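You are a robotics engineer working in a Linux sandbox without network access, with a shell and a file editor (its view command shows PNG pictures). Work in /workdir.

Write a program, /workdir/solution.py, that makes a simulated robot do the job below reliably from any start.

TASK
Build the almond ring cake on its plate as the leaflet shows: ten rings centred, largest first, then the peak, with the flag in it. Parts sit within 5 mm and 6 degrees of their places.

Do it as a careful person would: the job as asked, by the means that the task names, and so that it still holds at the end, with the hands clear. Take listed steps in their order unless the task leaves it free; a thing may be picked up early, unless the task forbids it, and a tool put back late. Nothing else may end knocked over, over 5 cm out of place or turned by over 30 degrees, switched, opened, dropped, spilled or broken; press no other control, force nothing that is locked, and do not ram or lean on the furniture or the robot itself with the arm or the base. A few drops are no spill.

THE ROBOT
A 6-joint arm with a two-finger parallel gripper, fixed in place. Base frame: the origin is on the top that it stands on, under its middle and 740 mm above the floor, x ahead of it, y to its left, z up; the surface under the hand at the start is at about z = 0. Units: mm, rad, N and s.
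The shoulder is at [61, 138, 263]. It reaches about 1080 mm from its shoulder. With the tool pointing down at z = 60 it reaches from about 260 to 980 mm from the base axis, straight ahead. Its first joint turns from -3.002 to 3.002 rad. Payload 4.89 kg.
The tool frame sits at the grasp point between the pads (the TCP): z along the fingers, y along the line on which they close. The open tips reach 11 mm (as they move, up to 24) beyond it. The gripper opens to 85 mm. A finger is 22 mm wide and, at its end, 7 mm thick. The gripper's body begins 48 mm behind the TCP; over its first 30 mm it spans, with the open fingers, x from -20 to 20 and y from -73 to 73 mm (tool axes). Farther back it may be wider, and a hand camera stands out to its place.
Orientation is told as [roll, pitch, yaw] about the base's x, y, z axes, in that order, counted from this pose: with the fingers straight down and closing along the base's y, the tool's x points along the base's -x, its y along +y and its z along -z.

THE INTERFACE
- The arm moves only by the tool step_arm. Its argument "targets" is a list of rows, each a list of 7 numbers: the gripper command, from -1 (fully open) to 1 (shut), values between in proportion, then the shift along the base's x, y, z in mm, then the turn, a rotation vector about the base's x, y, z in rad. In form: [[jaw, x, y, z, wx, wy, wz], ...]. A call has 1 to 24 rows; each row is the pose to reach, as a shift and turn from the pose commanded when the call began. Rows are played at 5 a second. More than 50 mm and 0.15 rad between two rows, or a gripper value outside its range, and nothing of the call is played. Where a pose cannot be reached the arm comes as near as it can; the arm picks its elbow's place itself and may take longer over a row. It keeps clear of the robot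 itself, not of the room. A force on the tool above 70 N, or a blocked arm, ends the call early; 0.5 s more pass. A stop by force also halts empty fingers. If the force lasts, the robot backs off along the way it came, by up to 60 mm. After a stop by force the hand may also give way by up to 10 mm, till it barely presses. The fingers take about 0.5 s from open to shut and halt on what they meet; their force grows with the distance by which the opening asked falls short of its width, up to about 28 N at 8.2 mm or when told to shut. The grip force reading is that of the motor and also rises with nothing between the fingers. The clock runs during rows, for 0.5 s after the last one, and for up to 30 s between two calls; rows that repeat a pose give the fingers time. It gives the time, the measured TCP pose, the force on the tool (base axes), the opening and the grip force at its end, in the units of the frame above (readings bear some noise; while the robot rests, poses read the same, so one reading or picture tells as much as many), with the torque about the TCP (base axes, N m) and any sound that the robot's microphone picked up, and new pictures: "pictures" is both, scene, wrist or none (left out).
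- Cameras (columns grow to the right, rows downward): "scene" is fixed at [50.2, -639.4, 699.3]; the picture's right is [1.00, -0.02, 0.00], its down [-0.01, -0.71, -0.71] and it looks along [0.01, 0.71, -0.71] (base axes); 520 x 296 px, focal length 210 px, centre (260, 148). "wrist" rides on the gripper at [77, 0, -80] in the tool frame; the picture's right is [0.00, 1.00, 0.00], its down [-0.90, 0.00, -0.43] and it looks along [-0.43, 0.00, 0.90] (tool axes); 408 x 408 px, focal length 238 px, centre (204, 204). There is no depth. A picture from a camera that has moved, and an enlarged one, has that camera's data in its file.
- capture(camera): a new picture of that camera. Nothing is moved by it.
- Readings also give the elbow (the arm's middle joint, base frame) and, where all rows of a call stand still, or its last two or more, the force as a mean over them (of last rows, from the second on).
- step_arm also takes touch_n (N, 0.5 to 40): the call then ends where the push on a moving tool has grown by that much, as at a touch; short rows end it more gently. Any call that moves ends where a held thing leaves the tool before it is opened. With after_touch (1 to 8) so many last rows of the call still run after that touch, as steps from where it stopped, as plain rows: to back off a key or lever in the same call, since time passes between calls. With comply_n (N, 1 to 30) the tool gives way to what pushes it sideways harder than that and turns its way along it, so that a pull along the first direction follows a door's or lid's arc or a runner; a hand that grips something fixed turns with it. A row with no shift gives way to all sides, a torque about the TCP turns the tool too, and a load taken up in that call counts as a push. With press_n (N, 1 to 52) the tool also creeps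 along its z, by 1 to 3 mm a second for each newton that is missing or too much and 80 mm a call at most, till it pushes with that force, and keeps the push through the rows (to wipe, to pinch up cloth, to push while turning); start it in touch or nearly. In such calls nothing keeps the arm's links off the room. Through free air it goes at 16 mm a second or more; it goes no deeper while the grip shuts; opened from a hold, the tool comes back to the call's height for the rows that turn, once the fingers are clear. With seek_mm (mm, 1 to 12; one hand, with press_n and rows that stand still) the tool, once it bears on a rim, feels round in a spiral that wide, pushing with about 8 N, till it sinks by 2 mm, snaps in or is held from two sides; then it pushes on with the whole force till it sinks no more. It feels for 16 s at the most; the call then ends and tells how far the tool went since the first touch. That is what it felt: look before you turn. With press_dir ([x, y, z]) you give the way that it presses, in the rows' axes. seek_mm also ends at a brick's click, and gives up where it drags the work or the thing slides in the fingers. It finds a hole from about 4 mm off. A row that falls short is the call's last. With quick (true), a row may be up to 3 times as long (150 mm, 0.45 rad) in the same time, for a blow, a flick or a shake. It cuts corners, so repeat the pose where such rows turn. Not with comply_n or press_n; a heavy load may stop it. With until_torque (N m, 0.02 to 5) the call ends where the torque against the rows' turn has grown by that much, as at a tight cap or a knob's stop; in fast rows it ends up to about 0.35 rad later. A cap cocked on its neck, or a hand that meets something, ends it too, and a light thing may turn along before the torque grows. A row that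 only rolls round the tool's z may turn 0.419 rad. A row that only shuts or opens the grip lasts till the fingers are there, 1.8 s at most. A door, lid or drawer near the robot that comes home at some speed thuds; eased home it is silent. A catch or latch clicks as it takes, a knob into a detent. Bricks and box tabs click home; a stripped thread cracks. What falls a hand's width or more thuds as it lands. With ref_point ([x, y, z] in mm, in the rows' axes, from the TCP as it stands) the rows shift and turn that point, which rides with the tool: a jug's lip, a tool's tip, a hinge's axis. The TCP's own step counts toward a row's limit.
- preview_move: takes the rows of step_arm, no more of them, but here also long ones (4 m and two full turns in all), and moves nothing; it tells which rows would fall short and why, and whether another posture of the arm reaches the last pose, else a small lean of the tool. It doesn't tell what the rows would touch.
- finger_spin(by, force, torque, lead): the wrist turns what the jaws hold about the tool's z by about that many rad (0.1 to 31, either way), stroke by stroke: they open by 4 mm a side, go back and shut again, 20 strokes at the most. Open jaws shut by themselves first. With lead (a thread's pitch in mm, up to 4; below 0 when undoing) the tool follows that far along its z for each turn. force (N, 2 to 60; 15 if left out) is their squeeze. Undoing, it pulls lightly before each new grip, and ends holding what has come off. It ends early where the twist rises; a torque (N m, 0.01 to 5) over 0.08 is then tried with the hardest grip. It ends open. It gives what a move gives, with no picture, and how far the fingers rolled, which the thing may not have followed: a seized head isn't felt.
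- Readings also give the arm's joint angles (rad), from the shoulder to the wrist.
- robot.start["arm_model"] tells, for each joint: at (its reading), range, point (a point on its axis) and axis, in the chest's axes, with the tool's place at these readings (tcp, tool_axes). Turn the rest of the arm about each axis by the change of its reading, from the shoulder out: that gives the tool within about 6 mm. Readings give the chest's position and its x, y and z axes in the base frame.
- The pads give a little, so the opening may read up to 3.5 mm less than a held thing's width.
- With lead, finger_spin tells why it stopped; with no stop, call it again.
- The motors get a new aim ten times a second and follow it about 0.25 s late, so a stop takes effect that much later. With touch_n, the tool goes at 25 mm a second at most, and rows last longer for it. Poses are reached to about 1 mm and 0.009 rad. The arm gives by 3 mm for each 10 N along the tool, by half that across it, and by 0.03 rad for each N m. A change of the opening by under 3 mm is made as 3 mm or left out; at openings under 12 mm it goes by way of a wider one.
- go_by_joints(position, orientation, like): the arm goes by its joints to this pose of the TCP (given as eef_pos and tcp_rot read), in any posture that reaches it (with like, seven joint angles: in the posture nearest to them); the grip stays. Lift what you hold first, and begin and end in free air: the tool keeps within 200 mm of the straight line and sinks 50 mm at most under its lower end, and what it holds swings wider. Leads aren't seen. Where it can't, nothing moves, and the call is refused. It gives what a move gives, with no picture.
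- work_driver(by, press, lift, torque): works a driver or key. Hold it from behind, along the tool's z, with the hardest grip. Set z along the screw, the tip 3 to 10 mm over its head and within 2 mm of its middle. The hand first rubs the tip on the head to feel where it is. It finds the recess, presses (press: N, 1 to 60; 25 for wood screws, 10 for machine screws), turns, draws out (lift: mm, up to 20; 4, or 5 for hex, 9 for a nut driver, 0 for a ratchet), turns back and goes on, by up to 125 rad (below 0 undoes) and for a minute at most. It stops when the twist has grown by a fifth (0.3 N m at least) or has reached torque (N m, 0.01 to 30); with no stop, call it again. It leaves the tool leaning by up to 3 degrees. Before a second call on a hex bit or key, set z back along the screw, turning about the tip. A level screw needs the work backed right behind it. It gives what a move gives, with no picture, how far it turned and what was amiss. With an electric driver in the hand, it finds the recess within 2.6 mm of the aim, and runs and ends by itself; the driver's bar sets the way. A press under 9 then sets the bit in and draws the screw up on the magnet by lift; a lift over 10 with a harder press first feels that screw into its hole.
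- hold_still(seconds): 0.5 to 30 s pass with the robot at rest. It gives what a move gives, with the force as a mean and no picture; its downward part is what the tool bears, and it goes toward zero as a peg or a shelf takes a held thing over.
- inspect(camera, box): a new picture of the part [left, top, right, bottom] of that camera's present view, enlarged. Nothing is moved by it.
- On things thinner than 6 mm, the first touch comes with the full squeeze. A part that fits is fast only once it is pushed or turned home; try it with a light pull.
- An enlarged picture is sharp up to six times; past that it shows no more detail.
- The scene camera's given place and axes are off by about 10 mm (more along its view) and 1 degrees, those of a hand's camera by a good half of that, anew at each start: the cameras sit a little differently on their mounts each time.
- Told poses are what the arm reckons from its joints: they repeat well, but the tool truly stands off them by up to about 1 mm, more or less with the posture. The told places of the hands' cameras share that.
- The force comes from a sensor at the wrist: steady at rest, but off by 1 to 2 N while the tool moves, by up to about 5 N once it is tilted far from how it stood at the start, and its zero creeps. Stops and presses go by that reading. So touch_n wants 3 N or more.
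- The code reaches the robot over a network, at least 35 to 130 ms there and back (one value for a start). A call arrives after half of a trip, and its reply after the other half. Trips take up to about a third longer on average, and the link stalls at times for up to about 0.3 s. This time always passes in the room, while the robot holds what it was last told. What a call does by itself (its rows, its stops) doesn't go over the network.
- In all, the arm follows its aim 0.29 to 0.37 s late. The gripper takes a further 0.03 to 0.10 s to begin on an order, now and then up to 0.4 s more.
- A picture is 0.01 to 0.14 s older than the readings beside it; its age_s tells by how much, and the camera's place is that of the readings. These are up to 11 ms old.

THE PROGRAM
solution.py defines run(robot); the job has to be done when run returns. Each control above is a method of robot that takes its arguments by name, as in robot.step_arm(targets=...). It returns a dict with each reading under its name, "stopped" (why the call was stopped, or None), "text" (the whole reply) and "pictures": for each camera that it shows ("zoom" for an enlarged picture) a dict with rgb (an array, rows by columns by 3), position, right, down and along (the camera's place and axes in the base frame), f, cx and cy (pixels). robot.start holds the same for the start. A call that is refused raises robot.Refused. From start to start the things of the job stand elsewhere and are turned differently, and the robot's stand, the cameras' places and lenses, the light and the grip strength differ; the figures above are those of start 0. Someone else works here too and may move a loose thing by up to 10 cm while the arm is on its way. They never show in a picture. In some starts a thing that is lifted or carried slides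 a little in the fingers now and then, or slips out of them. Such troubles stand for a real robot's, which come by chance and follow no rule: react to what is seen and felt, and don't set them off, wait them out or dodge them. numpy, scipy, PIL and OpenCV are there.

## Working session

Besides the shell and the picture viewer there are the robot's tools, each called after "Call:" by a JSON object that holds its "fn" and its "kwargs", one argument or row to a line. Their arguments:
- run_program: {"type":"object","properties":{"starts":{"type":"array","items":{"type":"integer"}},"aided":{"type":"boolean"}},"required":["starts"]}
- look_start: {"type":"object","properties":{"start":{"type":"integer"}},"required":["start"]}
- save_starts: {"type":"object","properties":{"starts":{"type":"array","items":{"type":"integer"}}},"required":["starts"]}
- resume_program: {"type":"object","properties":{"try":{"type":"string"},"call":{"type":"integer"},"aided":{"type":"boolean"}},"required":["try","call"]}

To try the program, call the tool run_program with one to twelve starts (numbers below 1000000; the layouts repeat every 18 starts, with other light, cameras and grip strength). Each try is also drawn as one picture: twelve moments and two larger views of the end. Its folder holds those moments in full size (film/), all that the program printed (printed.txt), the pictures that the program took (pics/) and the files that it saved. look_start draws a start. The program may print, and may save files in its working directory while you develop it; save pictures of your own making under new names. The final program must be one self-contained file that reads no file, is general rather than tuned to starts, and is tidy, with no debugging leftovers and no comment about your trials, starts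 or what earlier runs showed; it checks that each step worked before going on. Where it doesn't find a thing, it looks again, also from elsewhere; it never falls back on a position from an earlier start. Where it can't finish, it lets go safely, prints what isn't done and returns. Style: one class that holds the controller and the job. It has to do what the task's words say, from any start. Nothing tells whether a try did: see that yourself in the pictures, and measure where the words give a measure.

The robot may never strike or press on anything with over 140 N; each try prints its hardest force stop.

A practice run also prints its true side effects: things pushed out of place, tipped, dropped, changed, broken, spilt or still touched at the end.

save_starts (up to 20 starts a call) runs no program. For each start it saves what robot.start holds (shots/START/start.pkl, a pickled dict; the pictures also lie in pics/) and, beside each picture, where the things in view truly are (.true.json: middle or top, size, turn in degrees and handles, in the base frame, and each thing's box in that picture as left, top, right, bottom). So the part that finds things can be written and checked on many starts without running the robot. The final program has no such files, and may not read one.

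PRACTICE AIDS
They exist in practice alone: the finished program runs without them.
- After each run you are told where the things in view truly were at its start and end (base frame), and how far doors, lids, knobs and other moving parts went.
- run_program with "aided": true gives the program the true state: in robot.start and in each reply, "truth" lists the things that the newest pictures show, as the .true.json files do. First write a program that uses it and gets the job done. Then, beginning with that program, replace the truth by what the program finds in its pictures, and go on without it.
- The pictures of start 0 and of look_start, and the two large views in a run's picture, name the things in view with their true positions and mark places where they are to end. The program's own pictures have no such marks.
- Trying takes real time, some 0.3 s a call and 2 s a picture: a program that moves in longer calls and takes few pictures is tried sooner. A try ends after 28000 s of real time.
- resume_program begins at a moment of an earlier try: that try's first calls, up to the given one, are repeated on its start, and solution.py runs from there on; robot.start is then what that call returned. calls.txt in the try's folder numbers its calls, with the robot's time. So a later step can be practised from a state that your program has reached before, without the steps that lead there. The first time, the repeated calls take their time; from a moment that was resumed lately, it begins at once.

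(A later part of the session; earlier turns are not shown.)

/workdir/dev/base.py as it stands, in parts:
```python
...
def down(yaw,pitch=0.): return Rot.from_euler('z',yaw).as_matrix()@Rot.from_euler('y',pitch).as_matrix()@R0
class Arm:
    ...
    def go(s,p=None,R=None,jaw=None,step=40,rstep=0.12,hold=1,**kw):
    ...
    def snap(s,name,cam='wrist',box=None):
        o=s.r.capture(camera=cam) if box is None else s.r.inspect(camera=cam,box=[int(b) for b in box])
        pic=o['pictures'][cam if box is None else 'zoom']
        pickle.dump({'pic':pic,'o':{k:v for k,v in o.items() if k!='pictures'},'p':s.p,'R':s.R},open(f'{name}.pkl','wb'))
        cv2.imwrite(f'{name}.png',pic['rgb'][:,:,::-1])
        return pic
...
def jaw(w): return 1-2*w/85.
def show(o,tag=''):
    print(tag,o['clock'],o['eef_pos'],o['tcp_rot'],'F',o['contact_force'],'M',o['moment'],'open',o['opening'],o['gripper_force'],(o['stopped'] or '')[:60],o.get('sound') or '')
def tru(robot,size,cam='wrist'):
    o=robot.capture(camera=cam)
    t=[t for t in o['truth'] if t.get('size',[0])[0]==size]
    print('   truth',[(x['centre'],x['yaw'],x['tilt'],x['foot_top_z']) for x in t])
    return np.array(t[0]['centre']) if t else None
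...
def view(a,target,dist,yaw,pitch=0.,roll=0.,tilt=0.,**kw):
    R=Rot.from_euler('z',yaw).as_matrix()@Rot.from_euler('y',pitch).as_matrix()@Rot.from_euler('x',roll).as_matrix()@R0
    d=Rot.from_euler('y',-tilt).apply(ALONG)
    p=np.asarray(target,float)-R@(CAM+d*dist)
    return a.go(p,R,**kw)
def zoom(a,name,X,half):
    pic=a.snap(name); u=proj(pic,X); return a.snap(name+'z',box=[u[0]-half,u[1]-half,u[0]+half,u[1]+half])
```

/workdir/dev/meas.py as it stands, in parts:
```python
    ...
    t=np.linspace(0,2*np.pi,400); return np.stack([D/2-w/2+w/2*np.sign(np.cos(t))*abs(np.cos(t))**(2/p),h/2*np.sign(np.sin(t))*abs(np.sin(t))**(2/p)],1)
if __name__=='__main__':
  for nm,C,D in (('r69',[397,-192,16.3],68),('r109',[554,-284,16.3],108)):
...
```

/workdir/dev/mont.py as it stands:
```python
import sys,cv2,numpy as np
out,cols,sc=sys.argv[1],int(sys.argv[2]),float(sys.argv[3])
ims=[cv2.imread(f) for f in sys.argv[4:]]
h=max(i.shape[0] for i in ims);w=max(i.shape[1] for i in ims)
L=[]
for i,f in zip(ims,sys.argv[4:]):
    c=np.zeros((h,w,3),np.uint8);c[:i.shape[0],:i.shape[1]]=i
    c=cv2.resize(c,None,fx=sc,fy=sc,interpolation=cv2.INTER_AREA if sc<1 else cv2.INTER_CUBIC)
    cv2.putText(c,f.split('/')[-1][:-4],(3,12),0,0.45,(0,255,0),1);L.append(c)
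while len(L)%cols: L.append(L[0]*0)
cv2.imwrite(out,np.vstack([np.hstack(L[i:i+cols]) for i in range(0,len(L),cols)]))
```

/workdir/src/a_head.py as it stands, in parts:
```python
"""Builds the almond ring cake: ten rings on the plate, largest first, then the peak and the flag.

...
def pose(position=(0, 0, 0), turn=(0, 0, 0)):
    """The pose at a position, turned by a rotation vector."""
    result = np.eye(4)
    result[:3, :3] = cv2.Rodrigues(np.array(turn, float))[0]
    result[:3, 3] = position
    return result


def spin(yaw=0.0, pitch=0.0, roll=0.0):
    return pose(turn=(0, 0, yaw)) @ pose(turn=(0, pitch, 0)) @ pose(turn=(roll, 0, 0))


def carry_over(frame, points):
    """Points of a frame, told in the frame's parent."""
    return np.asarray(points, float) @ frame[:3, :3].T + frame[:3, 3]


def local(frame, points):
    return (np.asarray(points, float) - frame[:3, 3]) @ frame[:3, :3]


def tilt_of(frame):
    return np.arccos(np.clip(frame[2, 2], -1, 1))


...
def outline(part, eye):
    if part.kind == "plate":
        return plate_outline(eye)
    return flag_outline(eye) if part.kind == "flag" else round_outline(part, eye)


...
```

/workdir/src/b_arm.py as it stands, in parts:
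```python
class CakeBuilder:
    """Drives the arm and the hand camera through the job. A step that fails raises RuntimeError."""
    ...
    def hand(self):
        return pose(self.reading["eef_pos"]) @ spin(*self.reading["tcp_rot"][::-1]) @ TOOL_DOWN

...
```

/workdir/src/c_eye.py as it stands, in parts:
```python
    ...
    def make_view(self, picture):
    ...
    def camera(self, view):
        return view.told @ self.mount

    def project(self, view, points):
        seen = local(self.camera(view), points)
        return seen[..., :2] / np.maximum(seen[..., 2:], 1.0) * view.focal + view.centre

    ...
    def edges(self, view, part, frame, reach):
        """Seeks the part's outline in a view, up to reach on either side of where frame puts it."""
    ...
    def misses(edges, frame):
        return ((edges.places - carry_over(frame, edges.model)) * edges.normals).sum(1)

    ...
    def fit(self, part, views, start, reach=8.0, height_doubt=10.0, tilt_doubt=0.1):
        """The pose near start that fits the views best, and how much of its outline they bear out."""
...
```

```bash
cd /workdir && head -75 runs/007_start0/printed.txt | cut -c1-190
```

```text
[62s p13 c27] survey 19s mount [-3.   4.   1.9] [ 0.4 -0.2  0.3] plate [649.  -72.9  15. ] t0.0 err[-1.   0.1 -0. ] T0 leaflet [420.1 233.3   0. ] missing []
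[81s p15 c32] look 140 mm ring n10 share 0.79/384 [ 407.  -377.2   17. ] t0.5 err[-1.  -0.2  1. ] T0 seat-off 
[81s p15 c32]   grip 140 mm ring cost 0.0 angles [-70.    0.4   0.4   1.5] room 48
[87s p16 c35]   lower left 0.4 F [-0.3, -0.1, 0.4] 
[93s p17 c39]   hold slid 7.7 n19 share 0.85/67 [ 538.5 -213.4   43.8] t1.5 err[ 0.5 -1.4 -4.2] T0 open 17.6
[97s p18 c41]   hold slid 2.1 n1 share 0.81/69 [648.7 -72.8  52.2] t0.6 err[-0.3 -0.8 -3.8] T2 open 17.6
[99s p19 c43]   hold slid 0.8 n1 share 0.84/69 [649.5 -73.   52.7] t0.5 err[-0.5 -1.  -3.3] T2 open 17.6
[102s p19 c44]   lower left 1.2 F [0.0, -0.4, 0.7] stopped in row 13: the force on the tool
[117s p22 c52] look 140 mm ring n1 share 0.92/576 [647.8 -72.2  38.5] t0.4 err[-1.2 -0.2  0.5] T0 seat-off [-1.3  0.8  0.5]
[126s p24 c56] look 130 mm ring n1 share 0.80/384 [940.8 151.6  16.8] t0.6 err[-1.2 -0.4  0.8] T0 seat-off 
[126s p24 c56]   grip 130 mm ring cost 0.0 angles [ 2.  -0.2  0.6 73.7] room 20
[133s p25 c59]   lower left -0.3 F [-0.3, 0.2, 0.6] 
[139s p26 c63]   hold slid 9.5 n19 share 0.84/68 [785.2  32.3  44.2] t4.1 err[ 0.2  0.3 -3.8] T0 open 18.4
[143s p27 c65]   hold slid 0.8 n1 share 0.89/45 [649.2 -73.7  67.7] t0.8 err[ 0.2 -0.7 -3.3] T4 open 18.4
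[146s p27 c66]   lower left 0.7 F [-0.6, -0.4, 1.5] 
[159s p30 c74] look 130 mm ring n1 share 0.94/435 [648.7 -72.8  53.9] t0.3 err[-0.3  0.2 -0.1] T0 seat-off [-0.4  0.2 -0.1]
[171s p32 c79] look 120 mm ring n1 share 0.86/384 [ 239.5 -251.9   16. ] t0.7 err[-0.5  0.1  0. ] T0 seat-off 
[171s p32 c79]   grip 120 mm ring cost 0.0 angles [-70.5   0.6   0.4  -5.6] room 48
[177s p33 c82]   lower left -0.1 F [0.1, 0.2, 0.7] 
[183s p34 c86]   hold slid 6.8 n19 share 0.85/96 [ 494.8 -142.    43.3] t2.9 err[-0.2 -2.  -3.7] T0 open 18.4
[188s p35 c88]   hold slid 1.1 n1 share 0.98/48 [648.  -72.4  84.2] t0.4 err[-0.  -0.4 -3.8] T3 open 18.4
[191s p35 c89]   lower left 0.6 F [-0.7, -0.3, 1.4] 
[205s p38 c97] look 120 mm ring n1 share 0.88/401 [648.1 -71.6  70.2] t0.5 err[-0.9  0.4  0.2] T0 seat-off [-1.   1.4  0.3]
[214s p40 c101] look 110 mm ring n1 share 0.84/384 [ 554.1 -283.7   16.5] t0.8 err[-0.9  0.3  0.5] T0 seat-off 
[214s p40 c101]   grip 110 mm ring cost 0.0 angles [-39.2   0.2   0.8   0.2] room 30
[220s p41 c104]   lower left -0.0 F [-0.5, -0.1, 1.1] 
[224s p42 c108]   hold slid 5.9 n19 share 0.85/112 [ 582.4 -221.5   44.2] t2.4 err[ 0.4 -0.5 -3.8] T0 open 18.4
[228s p43 c110]   hold slid 2.6 n1 share 0.95/58 [649.5 -72.5  99.6] t0.1 err[ 0.5 -0.5 -3.4] T2 open 18.4
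[230s p44 c112]   hold slid 2.6 n1 share 0.95/58 [649.6 -73.5 100.2] t0.3 err[ 0.6 -0.5 -3.8] T3 open 18.4
[232s p45 c114]   hold slid 2.5 n1 share 0.92/60 [648.  -72.6  99.8] t0.2 err[ 0.  -0.6 -4.2] T3 open 18.4
[234s p46 c116]   hold slid 2.3 n1 share 0.97/58 [649.9 -73.9  99.9] t0.1 err[ 0.9 -0.9 -4.1] T3 open 18.4
[237s p46 c117]   lower left -0.1 F [-0.6, 0.0, 0.4] 
[251s p49 c125] look 110 mm ring n1 share 0.94/347 [647.5 -72.   86.4] t0.3 err[-0.5 -0.   0.4] T0 seat-off [-1.5  0.9  0.4]
[259s p51 c129] look 100 mm ring n1 share 0.83/384 [820.8  17.1  16.7] t0.7 err[-1.2  0.1  0.7] T0 seat-off 
[259s p51 c129]   grip 100 mm ring cost 0.0 angles [-6.  -0.   0.7  2.3] room 36
[265s p52 c132]   lower left -0.4 F [0.1, 0.3, 0.8] 
[269s p53 c136]   hold slid 9.2 n19 share 0.82/112 [790.5  -0.6  43.9] t3.6 err[ 1.5 -0.6 -4.1] T0 open 18.0
[273s p54 c138]   hold slid 4.6 n1 share 0.93/56 [648.8 -72.5 116.4] t0.8 err[ 0.8 -0.5 -4.6] T4 open 18.0
[275s p55 c140]   hold slid 4.0 n1 share 0.94/54 [649.6 -73.6 114.9] t0.3 err[ 1.6 -0.6 -5.1] T3 open 18.0
[277s p56 c142]   hold slid 0.8 n1 share 0.98/55 [648.6 -73.2 115.7] t0.2 err[ 1.6 -1.2 -5.3] T3 open 18.0
[280s p56 c143]   lower left -0.0 F [-0.1, -0.2, -0.1] 
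[294s p59 c151] look 100 mm ring n1 share 0.93/318 [646.4 -71.8 102.7] t0.4 err[-0.6  0.2  0.7] T0 seat-off [-2.6  1.1  0.7]
[294s p59 c151]   grip 100 mm ring cost 0.0 angles [-23.3   0.4   0.1 -38.8] room 48
[302s p60 c154]   lower left -0.1 F [-0.5, -0.3, 0.7] 
[305s p61 c157]   hold slid 7.4 n19 share 1.00/65 [646.5 -73.2 129.5] t3.3 err[ 0.5 -2.2 -4.5] T0 open 18.4
[307s p62 c159]   hold slid 0.3 n1 share 0.96/54 [649.2 -73.3 116.1] t0.4 err[ 0.2 -2.3 -3.9] T3 open 18.4
[310s p62 c160]   lower left 0.4 F [-0.3, 0.2, 0.5] 
[325s p65 c168] look 100 mm ring n1 share 0.93/313 [647.6 -70.6 102.4] t0.4 err[-0.4  0.4  0.4] T0 seat-off [-1.4  2.3  0.4]
[325s p65 c168]   grip 100 mm ring cost 0.0 angles [-16.    0.4   0.1   4.8] room 48
[332s p66 c171]   lower left -0.0 F [-0.3, 0.1, 1.0] 
[335s p67 c174]   hold slid 8.4 n19 share 0.99/68 [648.7 -72.4 128.9] t3.3 err[ 1.7 -1.4 -5.1] T0 open 18.0
[337s p68 c176]   hold slid 1.1 n1 share 0.98/55 [650.1 -72.6 115.8] t0.3 err[ 2.1 -1.6 -5.2] T3 open 18.0
[340s p68 c177]   lower left 0.3 F [0.4, 0.4, -0.2] 
[354s p71 c185] look 100 mm ring n1 share 0.95/321 [646.7 -70.9 102.6] t0.2 err[-1.3  0.1  0.6] T0 seat-off [-2.3  2.1  0.7]
[354s p71 c185]   grip 100 mm ring cost 0.0 angles [-16.    0.2   0.1  -0.1] room 48
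[361s p72 c188]   lower left -0.4 F [0.3, 0.5, 0.5] 
[364s p73 c191]   hold slid 8.2 n19 share 0.98/65 [648.  -71.5 129.1] t2.8 err[ 2.  -1.5 -4.9] T0 open 18.0
[366s p74 c193]   hold slid 0.4 n1 share 0.98/53 [649.7 -73.3 115.6] t0.6 err[ 1.7 -1.3 -5.4] T3 open 18.0
[370s p74 c194]   lower left -0.8 F [-0.2, 0.1, -0.3] 
[384s p77 c202] look 100 mm ring n1 share 0.95/320 [646.3 -71.7 102.4] t0.2 err[-0.7  0.3  0.4] T0 seat-off [-2.7  1.2  0.4]
[384s p77 c202]   grip 100 mm ring cost 0.0 angles [-16.2  -0.1   0.2  11.4] room 48
[391s p78 c205]   lower left -1.1 F [0.0, 0.2, 1.0] 
[394s p79 c208]   hold slid 8.5 n19 share 1.00/64 [648.7 -73.2 129.1] t3.3 err[ 1.7 -1.2 -4.9] T0 open 18.4
[396s p80 c210]   hold slid 0.3 n1 share 0.96/53 [648.9 -73.  116.3] t0.2 err[ 0.9 -1.  -4.7] T3 open 18.4
[400s p80 c211]   lower left -0.2 F [0.2, 0.1, 0.5] 
[414s p83 c219] look 100 mm ring n1 share 0.95/317 [646.6 -71.8 102.7] t0.4 err[-0.4  0.2  0.7] T0 seat-off [-2.5  1.2  0.8]
[414s p83 c219]   grip 100 mm ring cost 0.0 angles [-16.6   0.4   0.2  26. ] room 48
[421s p84 c222]   lower left -0.8 F [0.3, 0.0, 1.0] 
[424s p85 c225]   hold slid 7.7 n19 share 0.97/67 [647.7 -72.5 129.2] t3.4 err[ 1.7 -0.5 -4.8] T0 open 18.4
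[427s p86 c227]   hold slid 1.1 n1 share 0.96/55 [649.3 -73.2 116.3] t0.4 err[ 1.3 -0.2 -4.7] T4 open 18.4
[430s p86 c228]   lower left -0.2 F [-0.1, 0.5, 0.6] 
[444s p89 c236] look 100 mm ring n1 share 0.92/312 [646.6 -72.6 102.8] t0.5 err[-0.4  0.4  0.8] T0 seat-off [-2.5  0.3  0.8]
[444s p89 c236]   grip 100 mm ring cost 0.0 angles [-24.1   0.5  -0.  -11.5] room 48
[451s p90 c239]   lower left 0.1 F [0.0, 0.2, 0.6] 
[454s p91 c242]   hold slid 6.8 n19 share 0.97/64 [646.  -73.4 130. ] t2.5 err[ 1.  -1.4 -4. ] T0 open 18.4
```

```bash
cd /workdir && cat > dev/off.py <<'E'
import sys,pickle,json,time,numpy as np,cv2,glob,os
exec(open('/workdir/src/a_head.py').read()+open('/workdir/src/b_arm.py').read()+open('/workdir/src/c_eye.py').read()+open('/workdir/src/d_job.py').read())
np.set_printoptions(precision=1,suppress=True,linewidth=180)
def rundir(r): return glob.glob(f'/workdir/runs/{int(r):03d}_*')[0]
def builder(s=0):
    return CakeBuilder(Record(start=pickle.load(open(f'/workdir/shots/{s%18}/start.pkl','rb'))))
def load(r,n,b=None):
    """view n of run r; sets b to the state at that picture"""
    st=pickle.load(open(f'{rundir(r)}/v{n:03d}.pkl','rb'))
    b=b or builder()
    b.reading=st['reading']; b.mount=st['mount']; b.leaflet=st['leaflet']; b.level=st['level']; b.hold=st['hold']; b.opening=st['opening']; b.snags=st['snags']
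    for p,T in zip([b.plate]+b.parts,st['poses']): p.pose=T
    b.held=next((p for p in b.parts if p.name==st['held']),None)
    v=b.make_view(st['pic']); v.rgb=st['pic']['rgb']; v.truth=st['truth']; v.n=n
    return b,v
def true_of(v,part):
    for t in v.truth or []:
        if 'size' in t and (part.kind=='ring' and t['name']=='almond ring' and abs(t['size'][0]+1-2*part.radius)<3 or part.kind!='ring' and t['name'].endswith(part.kind)): return t
def draw(b,v,items,sc=2):
    im=cv2.resize(v.rgb,None,fx=sc,fy=sc,interpolation=cv2.INTER_CUBIC)
    for part,T in items:
        if T is None: continue
        X,N,ch=outline(part,local(T,b.camera(v)[:3,3]))
        for u in (b.project(v,carry_over(T,X))+.5)*sc:
            if abs(u).max()<5000: cv2.circle(im,(int(u[0]),int(u[1])),1,(0,0,255),-1)
        e=b.edges(v,part,T,2.); ok=abs(b.misses(e,T))<0.45+0.6*e.pixel
        for u,k in zip((b.project(v,e.places)+.5)*sc,ok): cv2.circle(im,(int(u[0]),int(u[1])),1,(0,255,0) if k else (255,0,255),-1)
    cv2.putText(im,str(v.n),(3,14),0,0.5,(255,0,0),2)
    return im
def sheet(ims,cols=3,out='/workdir/dev/m.png'):
    ims=list(ims)
    while len(ims)%cols: ims.append(ims[0]*0)
    cv2.imwrite(out,np.vstack([np.hstack(ims[i:i+cols]) for i in range(0,len(ims),cols)])[...,::-1])
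E
cat > dev/show.py <<'E'
# show.py run cols scale n n n ... : pictures with the believed outline of the held / next part
exec(open('/workdir/dev/off.py').read())
r,cols,sc=int(sys.argv[1]),int(sys.argv[2]),float(sys.argv[3]); ims=[]
for n in sys.argv[4:]:
    b,v=load(r,int(n))
    p=b.held or b.parts[min(b.level,11)]
    ims.append(draw(b,v,[(p,v.hand@b.hold if b.held else p.pose)],sc))
sheet(ims,cols)
E
echo
```

```text
(no output)
```

```bash
cd /workdir && python dev/show.py 7 2 1.6 17 18 53 54 && python - <<'E'
exec(open('dev/off.py').read())
for n in (17,18,53,54):
    b,v=load(7,n); print(n,(v.hand@b.hold)[:3,3],true_of(v,b.held)['centre'], local(v.hand,v.told[:3,3]), v.hand[:3,3],b.reading['clock'])
    st=pickle.load(open(f'{rundir(7)}/v{n:03d}.pkl','rb')); print({k:x for k,x in st['pic'].items() if k!='rgb'})
E
```

```text
17 [ 538.6 -211.5   40.2] [538.0, -212.0, 48.0] [ 76.9  -0.3 -79.7] [ 481.6 -235.1   66.8] 93.1
{'position': array([ 452.5, -164.3,  146.9]), 'right': array([0.9, 0.4, 0. ]), 'down': array([ 0.3, -0.8,  0.4]), 'along': array([ 0.2, -0.4, -0.9]), 'f': 237.9, 'cx': 204.0, 'cy': 204.0, 'age_s': 0.033}
18 [649.  -73.1  43.7] [649.0, -72.0, 56.0] [ 77.   -0.5 -79.9] [ 600.2 -110.1   73.7] 96.8
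{'position': array([552.4, -51.9, 155.2]), 'right': array([0.8, 0.6, 0. ]), 'down': array([ 0.5, -0.7,  0.4]), 'along': array([ 0.3, -0.3, -0.9]), 'f': 237.9, 'cx': 204.0, 'cy': 204.0, 'age_s': 0.046}
53 [788.5   0.6  40.9] [789.0, 0.0, 48.0] [ 77.1  -0.7 -79.8] [791.6  39.9  67.8] 269.2
{'position': array([714.3,  42.4, 147.3]), 'right': array([0.1, 1. , 0. ]), 'down': array([ 0.9, -0.1,  0.4]), 'along': array([ 0.4, -0. , -0.9]), 'f': 237.9, 'cx': 204.0, 'cy': 204.0, 'age_s': 0.022}
54 [649.  -73.2 108.7] [648.0, -72.0, 121.0] [ 77.5  -0.2 -79.6] [656.  -32.6 139.5] 273.0
{'position': array([584.1, -19.5, 223.2]), 'right': array([ 0.2,  1. , -0. ]), 'down': array([ 0.9, -0.2,  0.4]), 'along': array([ 0.4, -0.1, -0.9]), 'f': 237.9, 'cx': 204.0, 'cy': 204.0, 'age_s': 0.035}
```

View /workdir/dev/m.png

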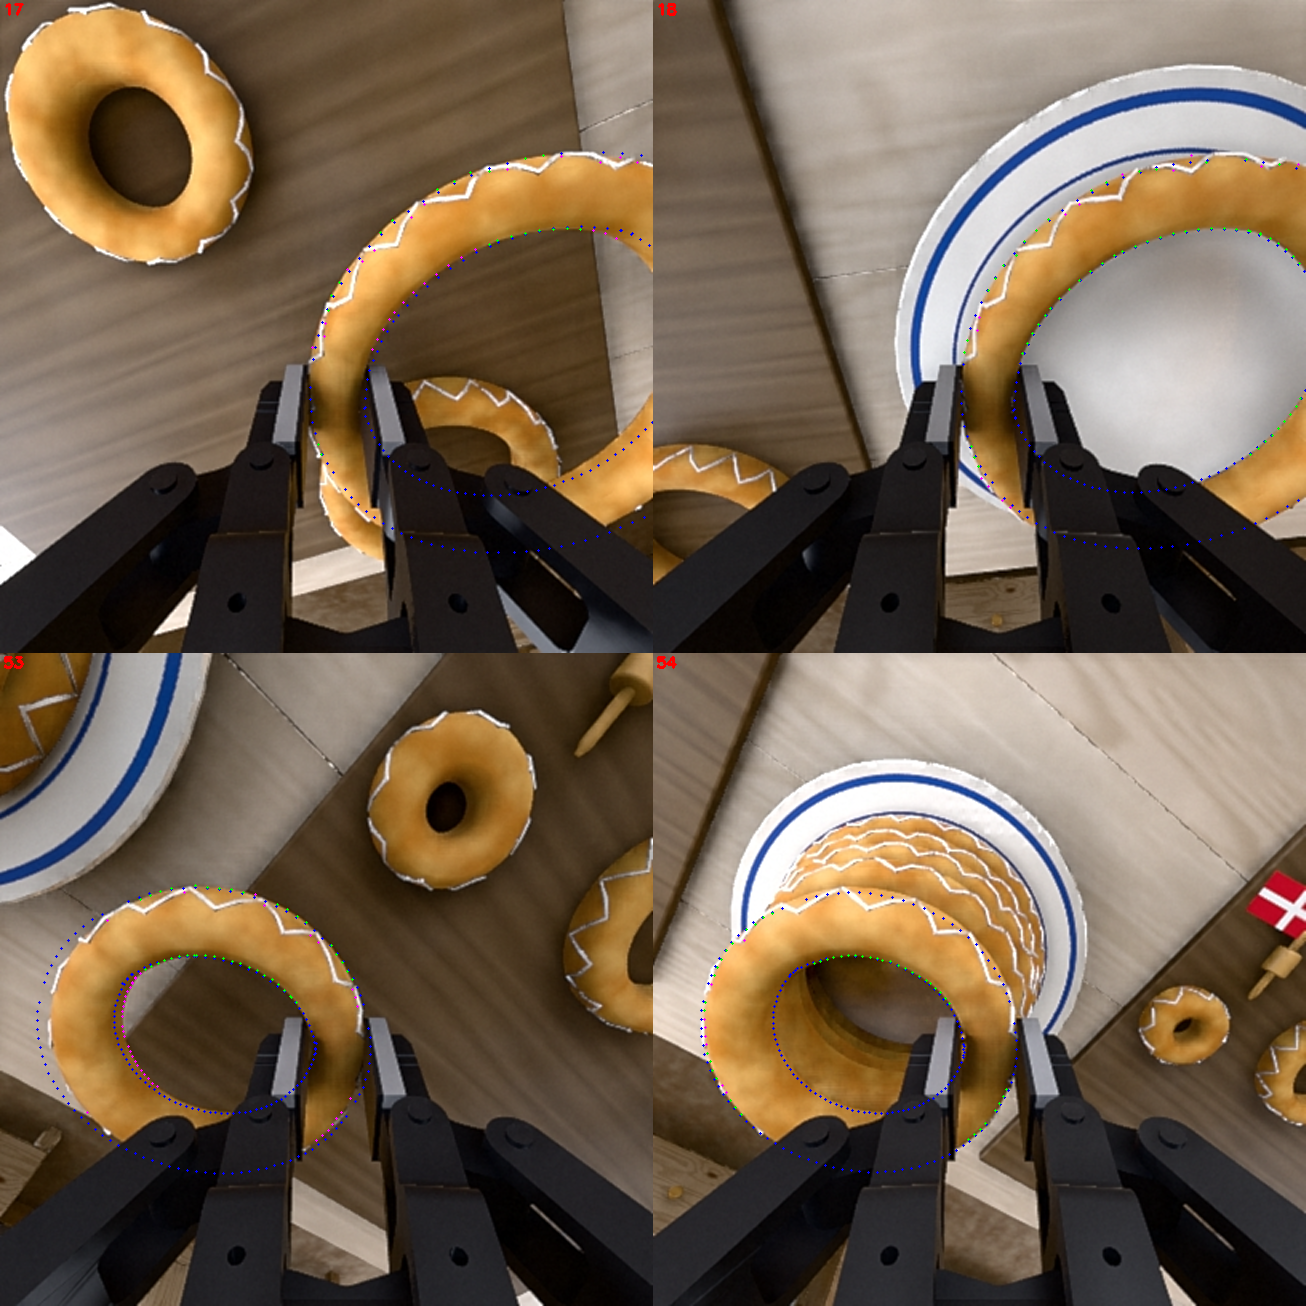

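```bash
cd /workdir && python - <<'E'
exec(open('dev/off.py').read())
ims=[]
for n in (52,53,16,17):
    b,v=load(7,n)
    items=[]
    for p in b.parts[:11]:
        t=true_of(v,p)
        if t:
            T=pose(np.array(t['centre'])+(-1,0,0.3-t['size'][2]/2)); items.append((p,T))
            f=b.fit(p,[v],T,6,10,0.2); print(n,p.name,'held' if p is b.held else '',f.pose[:3,3]-T[:3,3],np.degrees(tilt_of(f.pose)).round(1),round(f.share,2),f.seen,b.project(v,T[:3,3]), local(b.camera(v),T[:3,3])[2].round())
    ims.append(draw(b,v,items+[(b.plate,b.plate.pose)],1.6))
sheet(ims,2)
E
```

```text
52 140 mm ring  [0. 0. 0.] 0.0 0.0 0 [-246.  -249.8] 73.0
52 130 mm ring  [0. 0. 0.] 0.0 0.0 0 [-361.3 -334.7] 58.0
52 120 mm ring  [0. 0. 0.] 0.0 0.0 0 [-537.7 -477.7] 44.0
52 110 mm ring  [0. 0. 0.] 0.0 0.0 0 [-930.  -782.2] 29.0
52 100 mm ring  [ 0.2 -0.7 -1.4] 0.3 0.88 161 [148.9 208.2] 164.0
52 90 mm ring  [0. 0. 0.] 0.0 0.0 0 [602.2 165.1] 155.0
52 80 mm ring  [ 0.9 -0.1  0.1] 0.1 0.84 75 [395.4 120. ] 141.0
52 70 mm ring  [0. 0. 0.] 0.0 0.0 0 [-64706.8 -87130.8] -12.0
52 60 mm ring  [0. 0. 0.] 0.0 0.0 0 [ -40568.9 -103506.8] -43.0
52 50 mm ring  [-0.3  0.2 -1.9] 1.0 0.86 118 [242.6  31.4] 122.0
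52 peak  [0. 0. 0.] 0.0 0.0 0 [439.5 215. ] 168.0
53 140 mm ring  [-0.5  0.1  0. ] 0.1 0.22 10 [-164.9 -130.5] 76.0
53 130 mm ring  [0. 0. 0.] 0.0 0.0 0 [-253.9 -181.9] 62.0
53 120 mm ring  [0. 0. 0.] 0.0 0.0 0 [-382.5 -266.1] 47.0
53 110 mm ring  [0. 0. 0.] 0.0 0.0 0 [-658.  -437.8] 32.0
53 100 mm ring held [ 1.8  0.2 -2.8] 3.2 0.6 111 [134.1 239.2] 127.0
53 90 mm ring  [0. 0. 0.] 0.0 0.0 0 [610.5 210.4] 163.0
53 80 mm ring  [ 1.1  0.5 -0.6] 0.1 0.9 50 [417.8 172.3] 148.0
53 70 mm ring  [0. 0. 0.] 0.0 0.0 0 [-60063.4 -79338.6] -11.0
53 60 mm ring  [0. 0. 0.] 0.0 0.0 0 [-35911.6 -95741.6] -42.0
53 50 mm ring  [ 0.2  0.1 -1.4] 0.1 0.89 144 [276.8  95.9] 127.0
53 peak  [0. 0. 0.] 0.0 0.0 0 [455.4 254.9] 176.0
16 140 mm ring  [ 0.6 -0.5 -0.8] 0.1 0.91 140 [296.  208.7] 164.0
16 130 mm ring  [0. 0. 0.] 0.0 0.0 0 [ 4270.6 -1214.4] 44.0
16 120 mm ring  [0. 0. 0.] 0.0 0.0 0 [  81.4 -219.2] 89.0
16 110 mm ring  [0. 0. 0.] 0.0 0.0 0 [571.7 163.4] 152.0
16 100 mm ring  [0. 0. 0.] 0.0 0.0 0 [2028.6 -379.6] 78.0
16 90 mm ring  [0. 0. 0.] 0.0 0.0 0 [ 165545.3 -105654.5] -40.0
16 80 mm ring  [0. 0. 0.] 0.0 0.0 0 [15261.8 -8143.2] 10.0
16 70 mm ring  [0. 0. 0.] 0.0 0.0 0 [ 526.1 -204. ] 91.0
16 60 mm ring  [0. 0. 0.] 0.0 0.0 0 [  809.4 -1445.2] 39.0
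16 50 mm ring  [0. 0. 0.] 0.0 0.0 0 [ 3588.6 -1567.9] 37.0
16 peak  [0. 0. 0.] 0.0 0.0 0 [163871.5 -84354.4] 1.0
17 140 mm ring held [ 0.2 -0.9 -3. ] 1.2 0.8 66 [321.9 238.4] 127.0
17 130 mm ring  [0. 0. 0.] 0.0 0.0 0 [1915.2 -309.6] 79.0
17 120 mm ring  [0. 0. 0.] 0.0 0.0 0 [-239.4   91.5] 123.0
17 110 mm ring  [-0.1 -0.6 -0.6] 1.5 0.57 63 [270.4 294.4] 187.0
17 100 mm ring  [0. 0. 0.] 0.0 0.0 0 [1070.4    0.4] 113.0
17 90 mm ring  [0. 0. 0.] 0.0 0.0 0 [121239.6 -83470.1] -6.0
17 80 mm ring  [0. 0. 0.] 0.0 0.0 0 [ 2475.5 -1103. ] 44.0
17 70 mm ring  [ 0.   0.5 -1. ] 0.7 0.89 144 [89.2 94.7] 125.0
17 60 mm ring  [0. 0. 0.] 0.0 0.0 0 [ -78.  -351.1] 73.0
17 50 mm ring  [0. 0. 0.] 0.0 0.0 0 [1341.2 -398.6] 72.0
17 peak  [0. 0. 0.] 0.0 0.0 0 [ 3570.1 -1553.5] 36.0
```

View /workdir/dev/m.png

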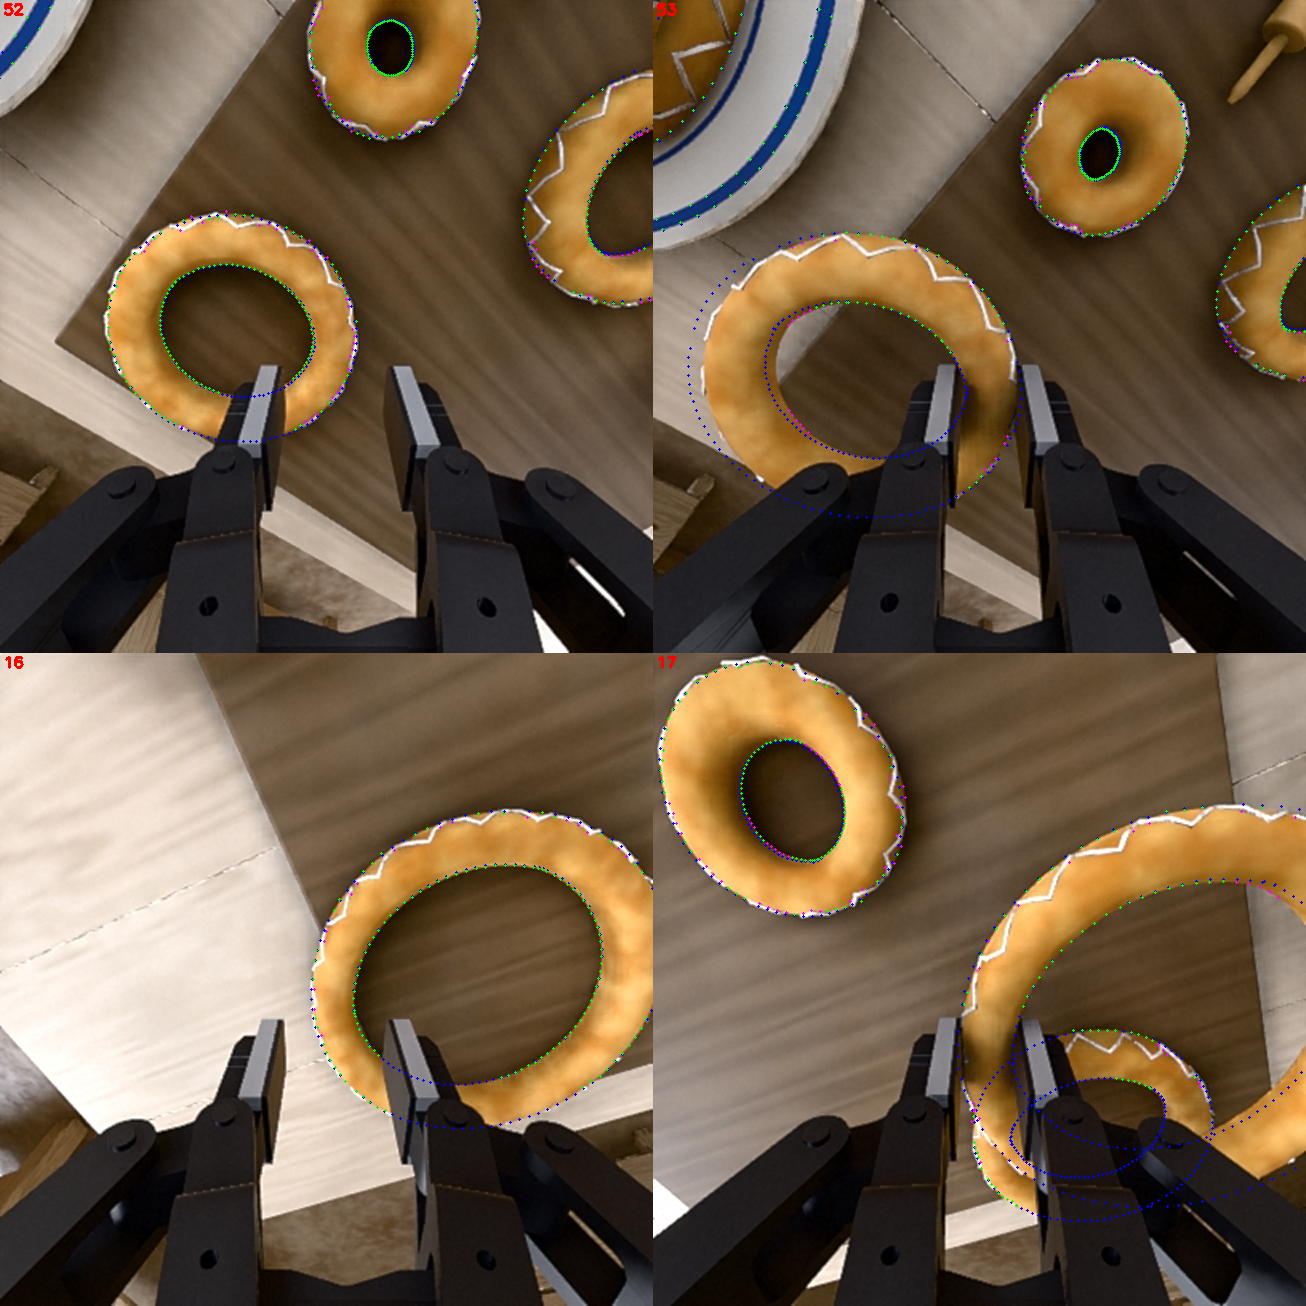

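```bash
cd /workdir && cat > dev/squash.py <<'E'
exec(open('/workdir/dev/off.py').read())
from scipy.optimize import least_squares
np.set_printoptions(precision=3)
def aff(b,p,views,T0,axisframe,free_tilt=False):
    # level ring with in-plane stretch (sx, sy, shear in the tool's axes), z fixed
    x=np.zeros(5); R=axisframe
    def mk(x):
        S=np.eye(4); S[0,0]+=x[2]; S[1,1]+=x[3]; S[0,1]=S[1,0]=x[4]
        return pose(T0[:3,3]+(x[0],x[1],0))@R@S
    for reach in (6,4,2,2):
        T=mk(x); E=[b.edges(v,p,T,reach) for v in views]
        r=least_squares(lambda x:np.concatenate([b.misses(e,mk(x)) for e in E]),x,loss='cauchy',f_scale=0.3); x=r.x
    return x,np.median(abs(r.fun)),len(r.fun)
if __name__=='__main__':
  for n in (16,17,25,26,33,34,41,42,52,53):
    b,v=load(7,n); p=b.parts[b.level]; t=true_of(v,p); T=pose(np.array(t['centre'])+(-1,0,0.3-8))
    yaw=np.arctan2(v.hand[1,1],v.hand[0,1])-np.pi/2
    print(n,p.name,'held' if b.held else '    ',b.reading['opening'],b.reading['gripper_force'],*aff(b,p,[v],T,spin(yaw)))
  for ns in ((14,15),(20,21,22),(50,51),(57,58,59),(63,64,65),(87,88,89)):
    V=[load(7,n)[1] for n in ns]; b,v=load(7,ns[-1]); p=b.parts[b.level]; t=true_of(v,p); T=pose(np.array(t['centre'])+(-1,0,0.3-8))
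    print(ns,p.name,*aff(b,p,V,T,spin(np.radians(t['yaw']))))
E
python dev/squash.py
```

```text
16 140 mm ring      32.4 0.1 [ 0.137 -0.248 -0.004 -0.004  0.001] 0.1121719777621169 139
17 140 mm ring held 17.6 12.6 [-2.423 -0.73  -0.017 -0.051 -0.001] 0.09664315718559903 65
25 130 mm ring      32.4 0.1 [-0.116 -0.738 -0.003 -0.008 -0.   ] 0.1121346086399446 156
26 130 mm ring held 18.4 15.0 [-2.375  0.008 -0.005 -0.058  0.002] 0.14062200650640355 67
33 120 mm ring      32.8 0.1 [ 0.454  0.339 -0.001 -0.002 -0.003] 0.1462728124219956 153
34 120 mm ring held 18.4 14.6 [ 2.744 -0.169  0.004 -0.052 -0.005] 0.11232026570131716 94
41 110 mm ring      32.8 0.0 [-0.2    0.37  -0.008 -0.006 -0.002] 0.13019994024525533 156
42 110 mm ring held 18.4 15.2 [ 1.295  2.031 -0.003 -0.063 -0.004] 0.1290572208498696 111
52 100 mm ring      32.4 0.1 [-0.483 -0.327 -0.006 -0.009 -0.002] 0.1271696053639363 160
53 100 mm ring held 18.0 14.3 [ 0.359  1.4   -0.    -0.057 -0.009] 0.1538349399594039 109
(14, 15) 140 mm ring [ 0.251  0.095 -0.006 -0.005 -0.   ] 0.1990101641645181 384
(20, 21, 22) 140 mm ring [-0.279 -0.161 -0.001  0.001 -0.003] 0.3390489074066196 570
(50, 51) 100 mm ring [-0.134  0.318 -0.007 -0.009  0.002] 0.20558311257383236 383
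(57, 58, 59) 100 mm ring [ 0.393  0.213 -0.011 -0.009 -0.   ] 0.17079917946536102 307
(63, 64, 65) 100 mm ring [ 0.581  0.444 -0.012 -0.01   0.002] 0.11664121207808104 305
(87, 88, 89) 100 mm ring [ 0.438  0.343 -0.01  -0.011 -0.   ] 0.16467883710149842 293
```

```bash
cd /workdir && python - <<'E'
exec(open('dev/off.py').read())
for n in (52,53,57,89,440,448):
    b,v=load(7,n); print(n,[t for t in v.truth if 'size' in t and t['size'][0]>70 and t['size'][0]<104 and 'ring' in t['name']])
E
cat dev/base.py > solution.py; cat >> solution.py <<'E'
def run(robot):
    a=Arm(robot)
    a.go([600,-50,350])
    for name,c,R,wall in (('r109',[555,-284,16],55,True),('r69',[398,-192,16],35,False),('peak',[841,221,21],19,False)):
        def look(tag):
            view(a,c,150,0,0.18,0,-0.26,hold=2,jaw=-1); zoom(a,name+tag,c,R*2.0)
        a.go([c[0],c[1],150],down(0))
        look('0')
        t=tru(robot,{'r109':109,'r69':69,'peak':38}[name]); c=[t[0]-1,t[1],c[2]]
        width=18.6 if wall else 2*R
        z=10.5+np.sqrt(57**2-(width/2-6)**2)-32.8
        for k,short in enumerate((2,5,12)):
            p=[c[0],c[1]-(R-9.3 if wall else 0),z]
            a.go([p[0],p[1],90],down(0),jaw=jaw(min(width+16,85)))
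            a.go(p,step=10)
            o=a.go(jaw=jaw(width-short),hold=4); show(o,f'{name} short {short}')
            o=a.go([p[0],p[1],z+15],step=5,hold=3); show(o,'   lifted')
            o=robot.capture(camera='wrist'); print([t for t in o['truth'] if 'size' in t and abs(t['centre'][0]-c[0])<15 and abs(t['centre'][1]-c[1])<15])
            a.snap(f'{name}held{k}')
            a.go(p,step=3)
            a.go(jaw=jaw(min(width+16,85)),hold=2)
            a.go([p[0],p[1],90],step=10)
            look(f'after{k}')
        a.go([c[0],c[1],250],down(0))
E
```

```text
52 [{'name': 'almond ring', 'centre': [822.0, 17.0, 16.0], 'size': [99.0, 99.0, 16.0], 'yaw': 44.0, 'tilt': 0, 'foot_top_z': [8.0, 24.0]}, {'name': 'almond ring', 'centre': [811.0, 315.0, 16.0], 'size': [89.0, 89.0, 16.0], 'yaw': 44.0, 'tilt': 0, 'foot_top_z': [8.0, 24.0]}, {'name': 'almond ring', 'centre': [774.0, 172.0, 16.0], 'size': [79.0, 79.0, 16.0], 'yaw': 44.0, 'tilt': 0, 'foot_top_z': [8.0, 24.0]}]
53 [{'name': 'almond ring', 'centre': [789.0, 0.0, 48.0], 'size': [99.0, 99.0, 16.0], 'yaw': 43.0, 'tilt': 0, 'foot_top_z': [40.0, 56.0]}, {'name': 'almond ring', 'centre': [811.0, 315.0, 16.0], 'size': [89.0, 89.0, 16.0], 'yaw': 44.0, 'tilt': 0, 'foot_top_z': [8.0, 24.0]}, {'name': 'almond ring', 'centre': [774.0, 172.0, 16.0], 'size': [79.0, 79.0, 16.0], 'yaw': 44.0, 'tilt': 0, 'foot_top_z': [8.0, 24.0]}]
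57 [{'name': 'almond ring', 'centre': [647.0, -72.0, 102.0], 'size': [99.0, 99.0, 16.0], 'yaw': 35.0, 'tilt': 0, 'foot_top_z': [94.0, 110.0]}, {'name': 'almond ring', 'centre': [811.0, 315.0, 16.0], 'size': [89.0, 89.0, 16.0], 'yaw': 44.0, 'tilt': 0, 'foot_top_z': [8.0, 24.0]}, {'name': 'almond ring', 'centre': [774.0, 172.0, 16.0], 'size': [79.0, 79.0, 16.0], 'yaw': 44.0, 'tilt': 0, 'foot_top_z': [8.0, 24.0]}]
89 [{'name': 'almond ring', 'centre': [647.0, -73.0, 102.0], 'size': [99.0, 99.0, 16.0], 'yaw': 17.0, 'tilt': 0, 'foot_top_z': [94.0, 110.0]}, {'name': 'almond ring', 'centre': [811.0, 315.0, 16.0], 'size': [89.0, 89.0, 16.0], 'yaw': 44.0, 'tilt': 0, 'foot_top_z': [8.0, 24.0]}, {'name': 'almond ring', 'centre': [774.0, 172.0, 16.0], 'size': [79.0, 79.0, 16.0], 'yaw': 44.0, 'tilt': 0, 'foot_top_z': [8.0, 24.0]}]
440 [{'name': 'almond ring', 'centre': [647.0, -72.0, 102.0], 'size': [99.0, 99.0, 16.0], 'yaw': 22.0, 'tilt': 0, 'foot_top_z': [94.0, 110.0]}, {'name': 'almond ring', 'centre': [644.0, -73.0, 118.0], 'size': [89.0, 89.0, 16.0], 'yaw': 48.0, 'tilt': 0, 'foot_top_z': [110.0, 126.0]}, {'name': 'almond ring', 'centre': [647.0, -72.0, 134.0], 'size': [79.0, 79.0, 16.0], 'yaw': -11.0, 'tilt': 0, 'foot_top_z': [126.0, 142.0]}]
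448 [{'name': 'almond ring', 'centre': [647.0, -72.0, 102.0], 'size': [99.0, 99.0, 16.0], 'yaw': 22.0, 'tilt': 0, 'foot_top_z': [94.0, 110.0]}, {'name': 'almond ring', 'centre': [644.0, -73.0, 118.0], 'size': [89.0, 89.0, 16.0], 'yaw': 48.0, 'tilt': 0, 'foot_top_z': [110.0, 126.0]}, {'name': 'almond ring', 'centre': [646.0, -73.0, 134.0], 'size': [79.0, 79.0, 16.0], 'yaw': -3.0, 'tilt': 0, 'foot_top_z': [126.0, 142.0]}]
```

Call:
{"fn": "run_program", "kwargs": {
  "starts": [0],
  "aided": true
}}

```text
start 0: the program ran to its end; ended at 157 s after 127 calls; force stops 0; side effects: none; picture: runs/008_start0/film.png
truly, at the start (base frame, mm): footed cake plate middle [650.0, -73.0, 15.0], turned 145.0 degrees; almond ring middle [408.0, -377.0, 16.0], turned -41.0 degrees; almond ring middle [942.0, 152.0, 16.0], turned 44.0 degrees; almond ring middle [240.0, -252.0, 16.0], turned 47.0 degrees; almond ring middle [555.0, -284.0, 16.0], turned -117.0 degrees; almond ring middle [822.0, 17.0, 16.0], turned 44.0 degrees; almond ring middle [811.0, 315.0, 16.0], turned 44.0 degrees; almond ring middle [774.0, 172.0, 16.0], turned 44.0 degrees; almond ring middle [398.0, -192.0, 16.0], turned -77.0 degrees; almond ring middle [329.0, -86.0, 16.0], turned -51.0 degrees; almond ring middle [725.0, 81.0, 16.0], turned 44.0 degrees; almond peak middle [841.0, 221.0, 21.0], turned -151.0 degrees; cake flag middle [677.0, 128.0, 12.0], turned -127.0 degrees; ring cake leaflet middle [414.0, 235.0, 133.0], turned 37.0 degrees; right cooling board middle [816.0, 164.0, 14.0], turned 44.0 degrees
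truly, at the end (base frame, mm): footed cake plate middle [650.0, -73.0, 15.0], turned 145.0 degrees; almond ring middle [408.0, -377.0, 16.0], turned -41.0 degrees; almond ring middle [942.0, 152.0, 16.0], turned 44.0 degrees; almond ring middle [240.0, -252.0, 16.0], turned 47.0 degrees; almond ring middle [555.0, -284.0, 16.0], turned -116.0 degrees; almond ring middle [822.0, 17.0, 16.0], turned 44.0 degrees; almond ring middle [811.0, 315.0, 16.0], turned 44.0 degrees; almond ring middle [774.0, 172.0, 16.0], turned 44.0 degrees; almond ring middle [398.0, -192.0, 16.0], turned -77.0 degrees; almond ring middle [329.0, -86.0, 16.0], turned -51.0 degrees; almond ring middle [725.0, 81.0, 16.0], turned 44.0 degrees; almond peak middle [840.0, 220.0, 21.0], turned -152.0 degrees; cake flag middle [677.0, 128.0, 12.0], turned -127.0 degrees; right cooling board middle [816.0, 164.0, 14.0], turned 44.0 degrees; ring cake leaflet middle [417.0, 232.0, 133.0], turned 38.0 degrees
centre': [554.0, -284.0, 31.0], 'size': [109.0, 109.0, 16.0], 'yaw': -116.0, 'tilt': 0, 'foot_top_z': [23.0, 39.0]}]
   truth [([398.0, -192.0, 16.0], -77.0, 0, [8.0, 24.0])]
r69 short 2 62.1 [397.1, -192.3, 27.8] [0.0, 0.0, -0.004] F [-0.4, 0.2, 2.3] M [0.01, 0.01, 0.03] open 69.7 3.8  
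   lifted 64.0 [396.9, -191.9, 41.6] [0.0, 0.0, -0.004] F [-0.3, -0.3, -0.8] M [0.04, -0.04, 0.0] open 69.7 3.3  
[{'name': 'almond ring', 'centre': [398.0, -192.0, 30.0], 'size': [69.0, 69.0, 16.0], 'yaw': -77.0, 'tilt': 0, 'foot_top_z': [22.0, 38.0]}]
r69 short 5 77.2 [397.2, -191.9, 26.9] [-0.002, -0.002, -0.002] F [-0.2, -0.7, 1.3] M [0.13, -0.02, 0.0] open 68.4 7.9  
   lifted 79.2 [397.0, -191.6, 41.4] [-0.002, 0.0, -0.002] F [-0.1, 0.2, -0.7] M [-0.02, -0.02, 0.0] open 68.4 8.3  
[{'name': 'almond ring', 'centre': [398.0, -192.0, 30.0], 'size': [69.0, 69.0, 16.0], 'yaw': -77.0, 'tilt': 0, 'foot_top_z': [22.0, 38.0]}]
r69 short 12 92.4 [397.7, -192.2, 28.1] [0.0, -0.003, -0.002] F [-0.2, -0.8, 3.7] M [0.11, -0.05, 0.0] open 65.2 22.1  
   lifted 94.3 [397.2, -192.0, 41.7] [0.002, -0.003, -0.002] F [-0.4, 0.4, -0.9] M [-0.06, -0.04, 0.0] open 65.2 17.1  
[{'name': 'almond ring', 'centre': [398.0, -192.0, 30.0], 'size': [69.0, 69.0, 16.0], 'yaw': -77.0, 'tilt': 0, 'foot_top_z': [22.0, 38.0]}]
   truth [([841.0, 221.0, 21.0], -151.0, 0, [8.0, 33.0])]
peak short 2 115.5 [839.7, 220.7, 33.4] [-0.004, -0.001, 0.0] F [0.0, -0.1, 0.9] M [-0.02, 0.02, 0.02] open 37.3 1.9  
   lifted 117.6 [839.7, 220.5, 48.0] [-0.004, -0.001, 0.0] F [-0.6, 0.7, -0.8] M [-0.11, -0.08, -0.01] open 37.3 1.9  
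[{'name': 'almond peak', 'centre': [840.0, 221.0, 35.0], 'size': [38.0, 38.0, 25.0], 'yaw': -151.0, 'tilt': 0, 'foot_top_z': [22.0, 48.0]}]
peak short 5 130.5 [839.9, 220.7, 33.5] [-0.003, 0.0, -0.002] F [-0.3, 0.0, 1.4] M [-0.01, -0.04, 0.03] open 36.4 7.6  
   lifted 132.6 [839.7, 220.5, 47.8] [-0.003, 0.002, -0.002] F [-0.4, -0.2, -0.2] M [0.03, -0.05, -0.01] open 36.4 7.3  
[{'name': 'almond peak', 'centre': [840.0, 221.0, 35.0], 'size': [38.0, 38.0, 25.0], 'yaw': -151.0, 'tilt': 0, 'foot_top_z': [22.0, 47.0]}]
peak short 12 145.5 [840.1, 221.0, 33.9] [-0.004, 0.002, -0.002] F [0.1, -0.6, 1.3] M [0.09, -0.08, 0.0] open 35.3 23.5  
   lifted 147.6 [840.0, 220.6, 48.3] [-0.004, 0.003, -0.002] F [-0.2, -0.5, -0.3] M [0.06, -0.01, 0.0] open 35.3 23.5  
[{'name': 'almond peak', 'centre': [840.0, 220.0, 35.0], 'size': [38.0, 38.0, 25.0], 'yaw': -152.0, 'tilt': 0, 'foot_top_z': [22.0, 48.0]}]
```

```bash
cd /workdir && cut -c1-170 runs/008_start0/printed.txt | head -14; d=runs/008_start0; python dev/mont.py dev/m.png 4 0.95 $d/r1090z.png $d/r109after0z.png $d/r109after1z.png $d/r109after2z.png $d/r690z.png $d/r69after0z.png $d/r69after1z.png $d/r69after2z.png $d/peak0z.png $d/peakafter0z.png $d/peakafter1z.png $d/peakafter2z.png;  python dev/mont.py dev/m2.png 3 1 $d/r109held?.png $d/r69held?.png $d/peakheld?.png
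```

```text
   truth [([555.0, -284.0, 16.0], -117.0, 0, [8.0, 24.0])]
r109 short 2 11.7 [553.9, -329.4, 34.8] [0.002, -0.002, 0.0] F [-0.4, -0.1, 1.1] M [-0.03, -0.08, -0.01] open 18.4 5.0  
   lifted 13.7 [554.1, -329.5, 49.3] [0.0, -0.002, 0.0] F [-0.6, 0.1, -1.2] M [-0.05, -0.1, 0.0] open 18.4 5.4  
[{'name': 'almond ring', 'centre': [555.0, -284.0, 31.0], 'size': [109.0, 109.0, 16.0], 'yaw': -117.0, 'tilt': 0, 'foot_top_z': [23.0, 39.0]}]
r109 short 5 26.4 [554.1, -329.3, 34.6] [0.002, -0.004, -0.002] F [-0.1, -0.5, 0.5] M [0.07, -0.05, -0.01] open 18.0 12.5  
   lifted 28.4 [554.1, -329.4, 49.3] [0.002, -0.004, -0.002] F [-0.7, -0.2, -1.0] M [0.0, -0.1, 0.0] open 18.0 12.3  
[{'name': 'almond ring', 'centre': [555.0, -284.0, 31.0], 'size': [109.0, 109.0, 16.0], 'yaw': -117.0, 'tilt': 0, 'foot_top_z': [23.0, 39.0]}]
r109 short 12 41.2 [554.1, -329.4, 34.5] [-0.002, 0.003, -0.002] F [0.1, 0.1, 0.9] M [0.04, -0.06, 0.01] open 17.6 27.8  
   lifted 43.1 [554.2, -329.3, 49.4] [-0.003, 0.003, -0.002] F [-0.1, 0.0, -0.5] M [-0.03, -0.01, -0.01] open 17.6 28.0  
[{'name': 'almond ring', 'centre': [554.0, -284.0, 31.0], 'size': [109.0, 109.0, 16.0], 'yaw': -116.0, 'tilt': 0, 'foot_top_z': [23.0, 39.0]}]
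   truth [([398.0, -192.0, 16.0], -77.0, 0, [8.0, 24.0])]
r69 short 2 62.1 [397.1, -192.3, 27.8] [0.0, 0.0, -0.004] F [-0.4, 0.2, 2.3] M [0.01, 0.01, 0.03] open 69.7 3.8  
   lifted 64.0 [396.9, -191.9, 41.6] [0.0, 0.0, -0.004] F [-0.3, -0.3, -0.8] M [0.04, -0.04, 0.0] open 69.7 3.3  
[{'name': 'almond ring', 'centre': [398.0, -192.0, 30.0], 'size': [69.0, 69.0, 16.0], 'yaw': -77.0, 'tilt': 0, 'foot_top_z': [22.0, 38.0]}]
```

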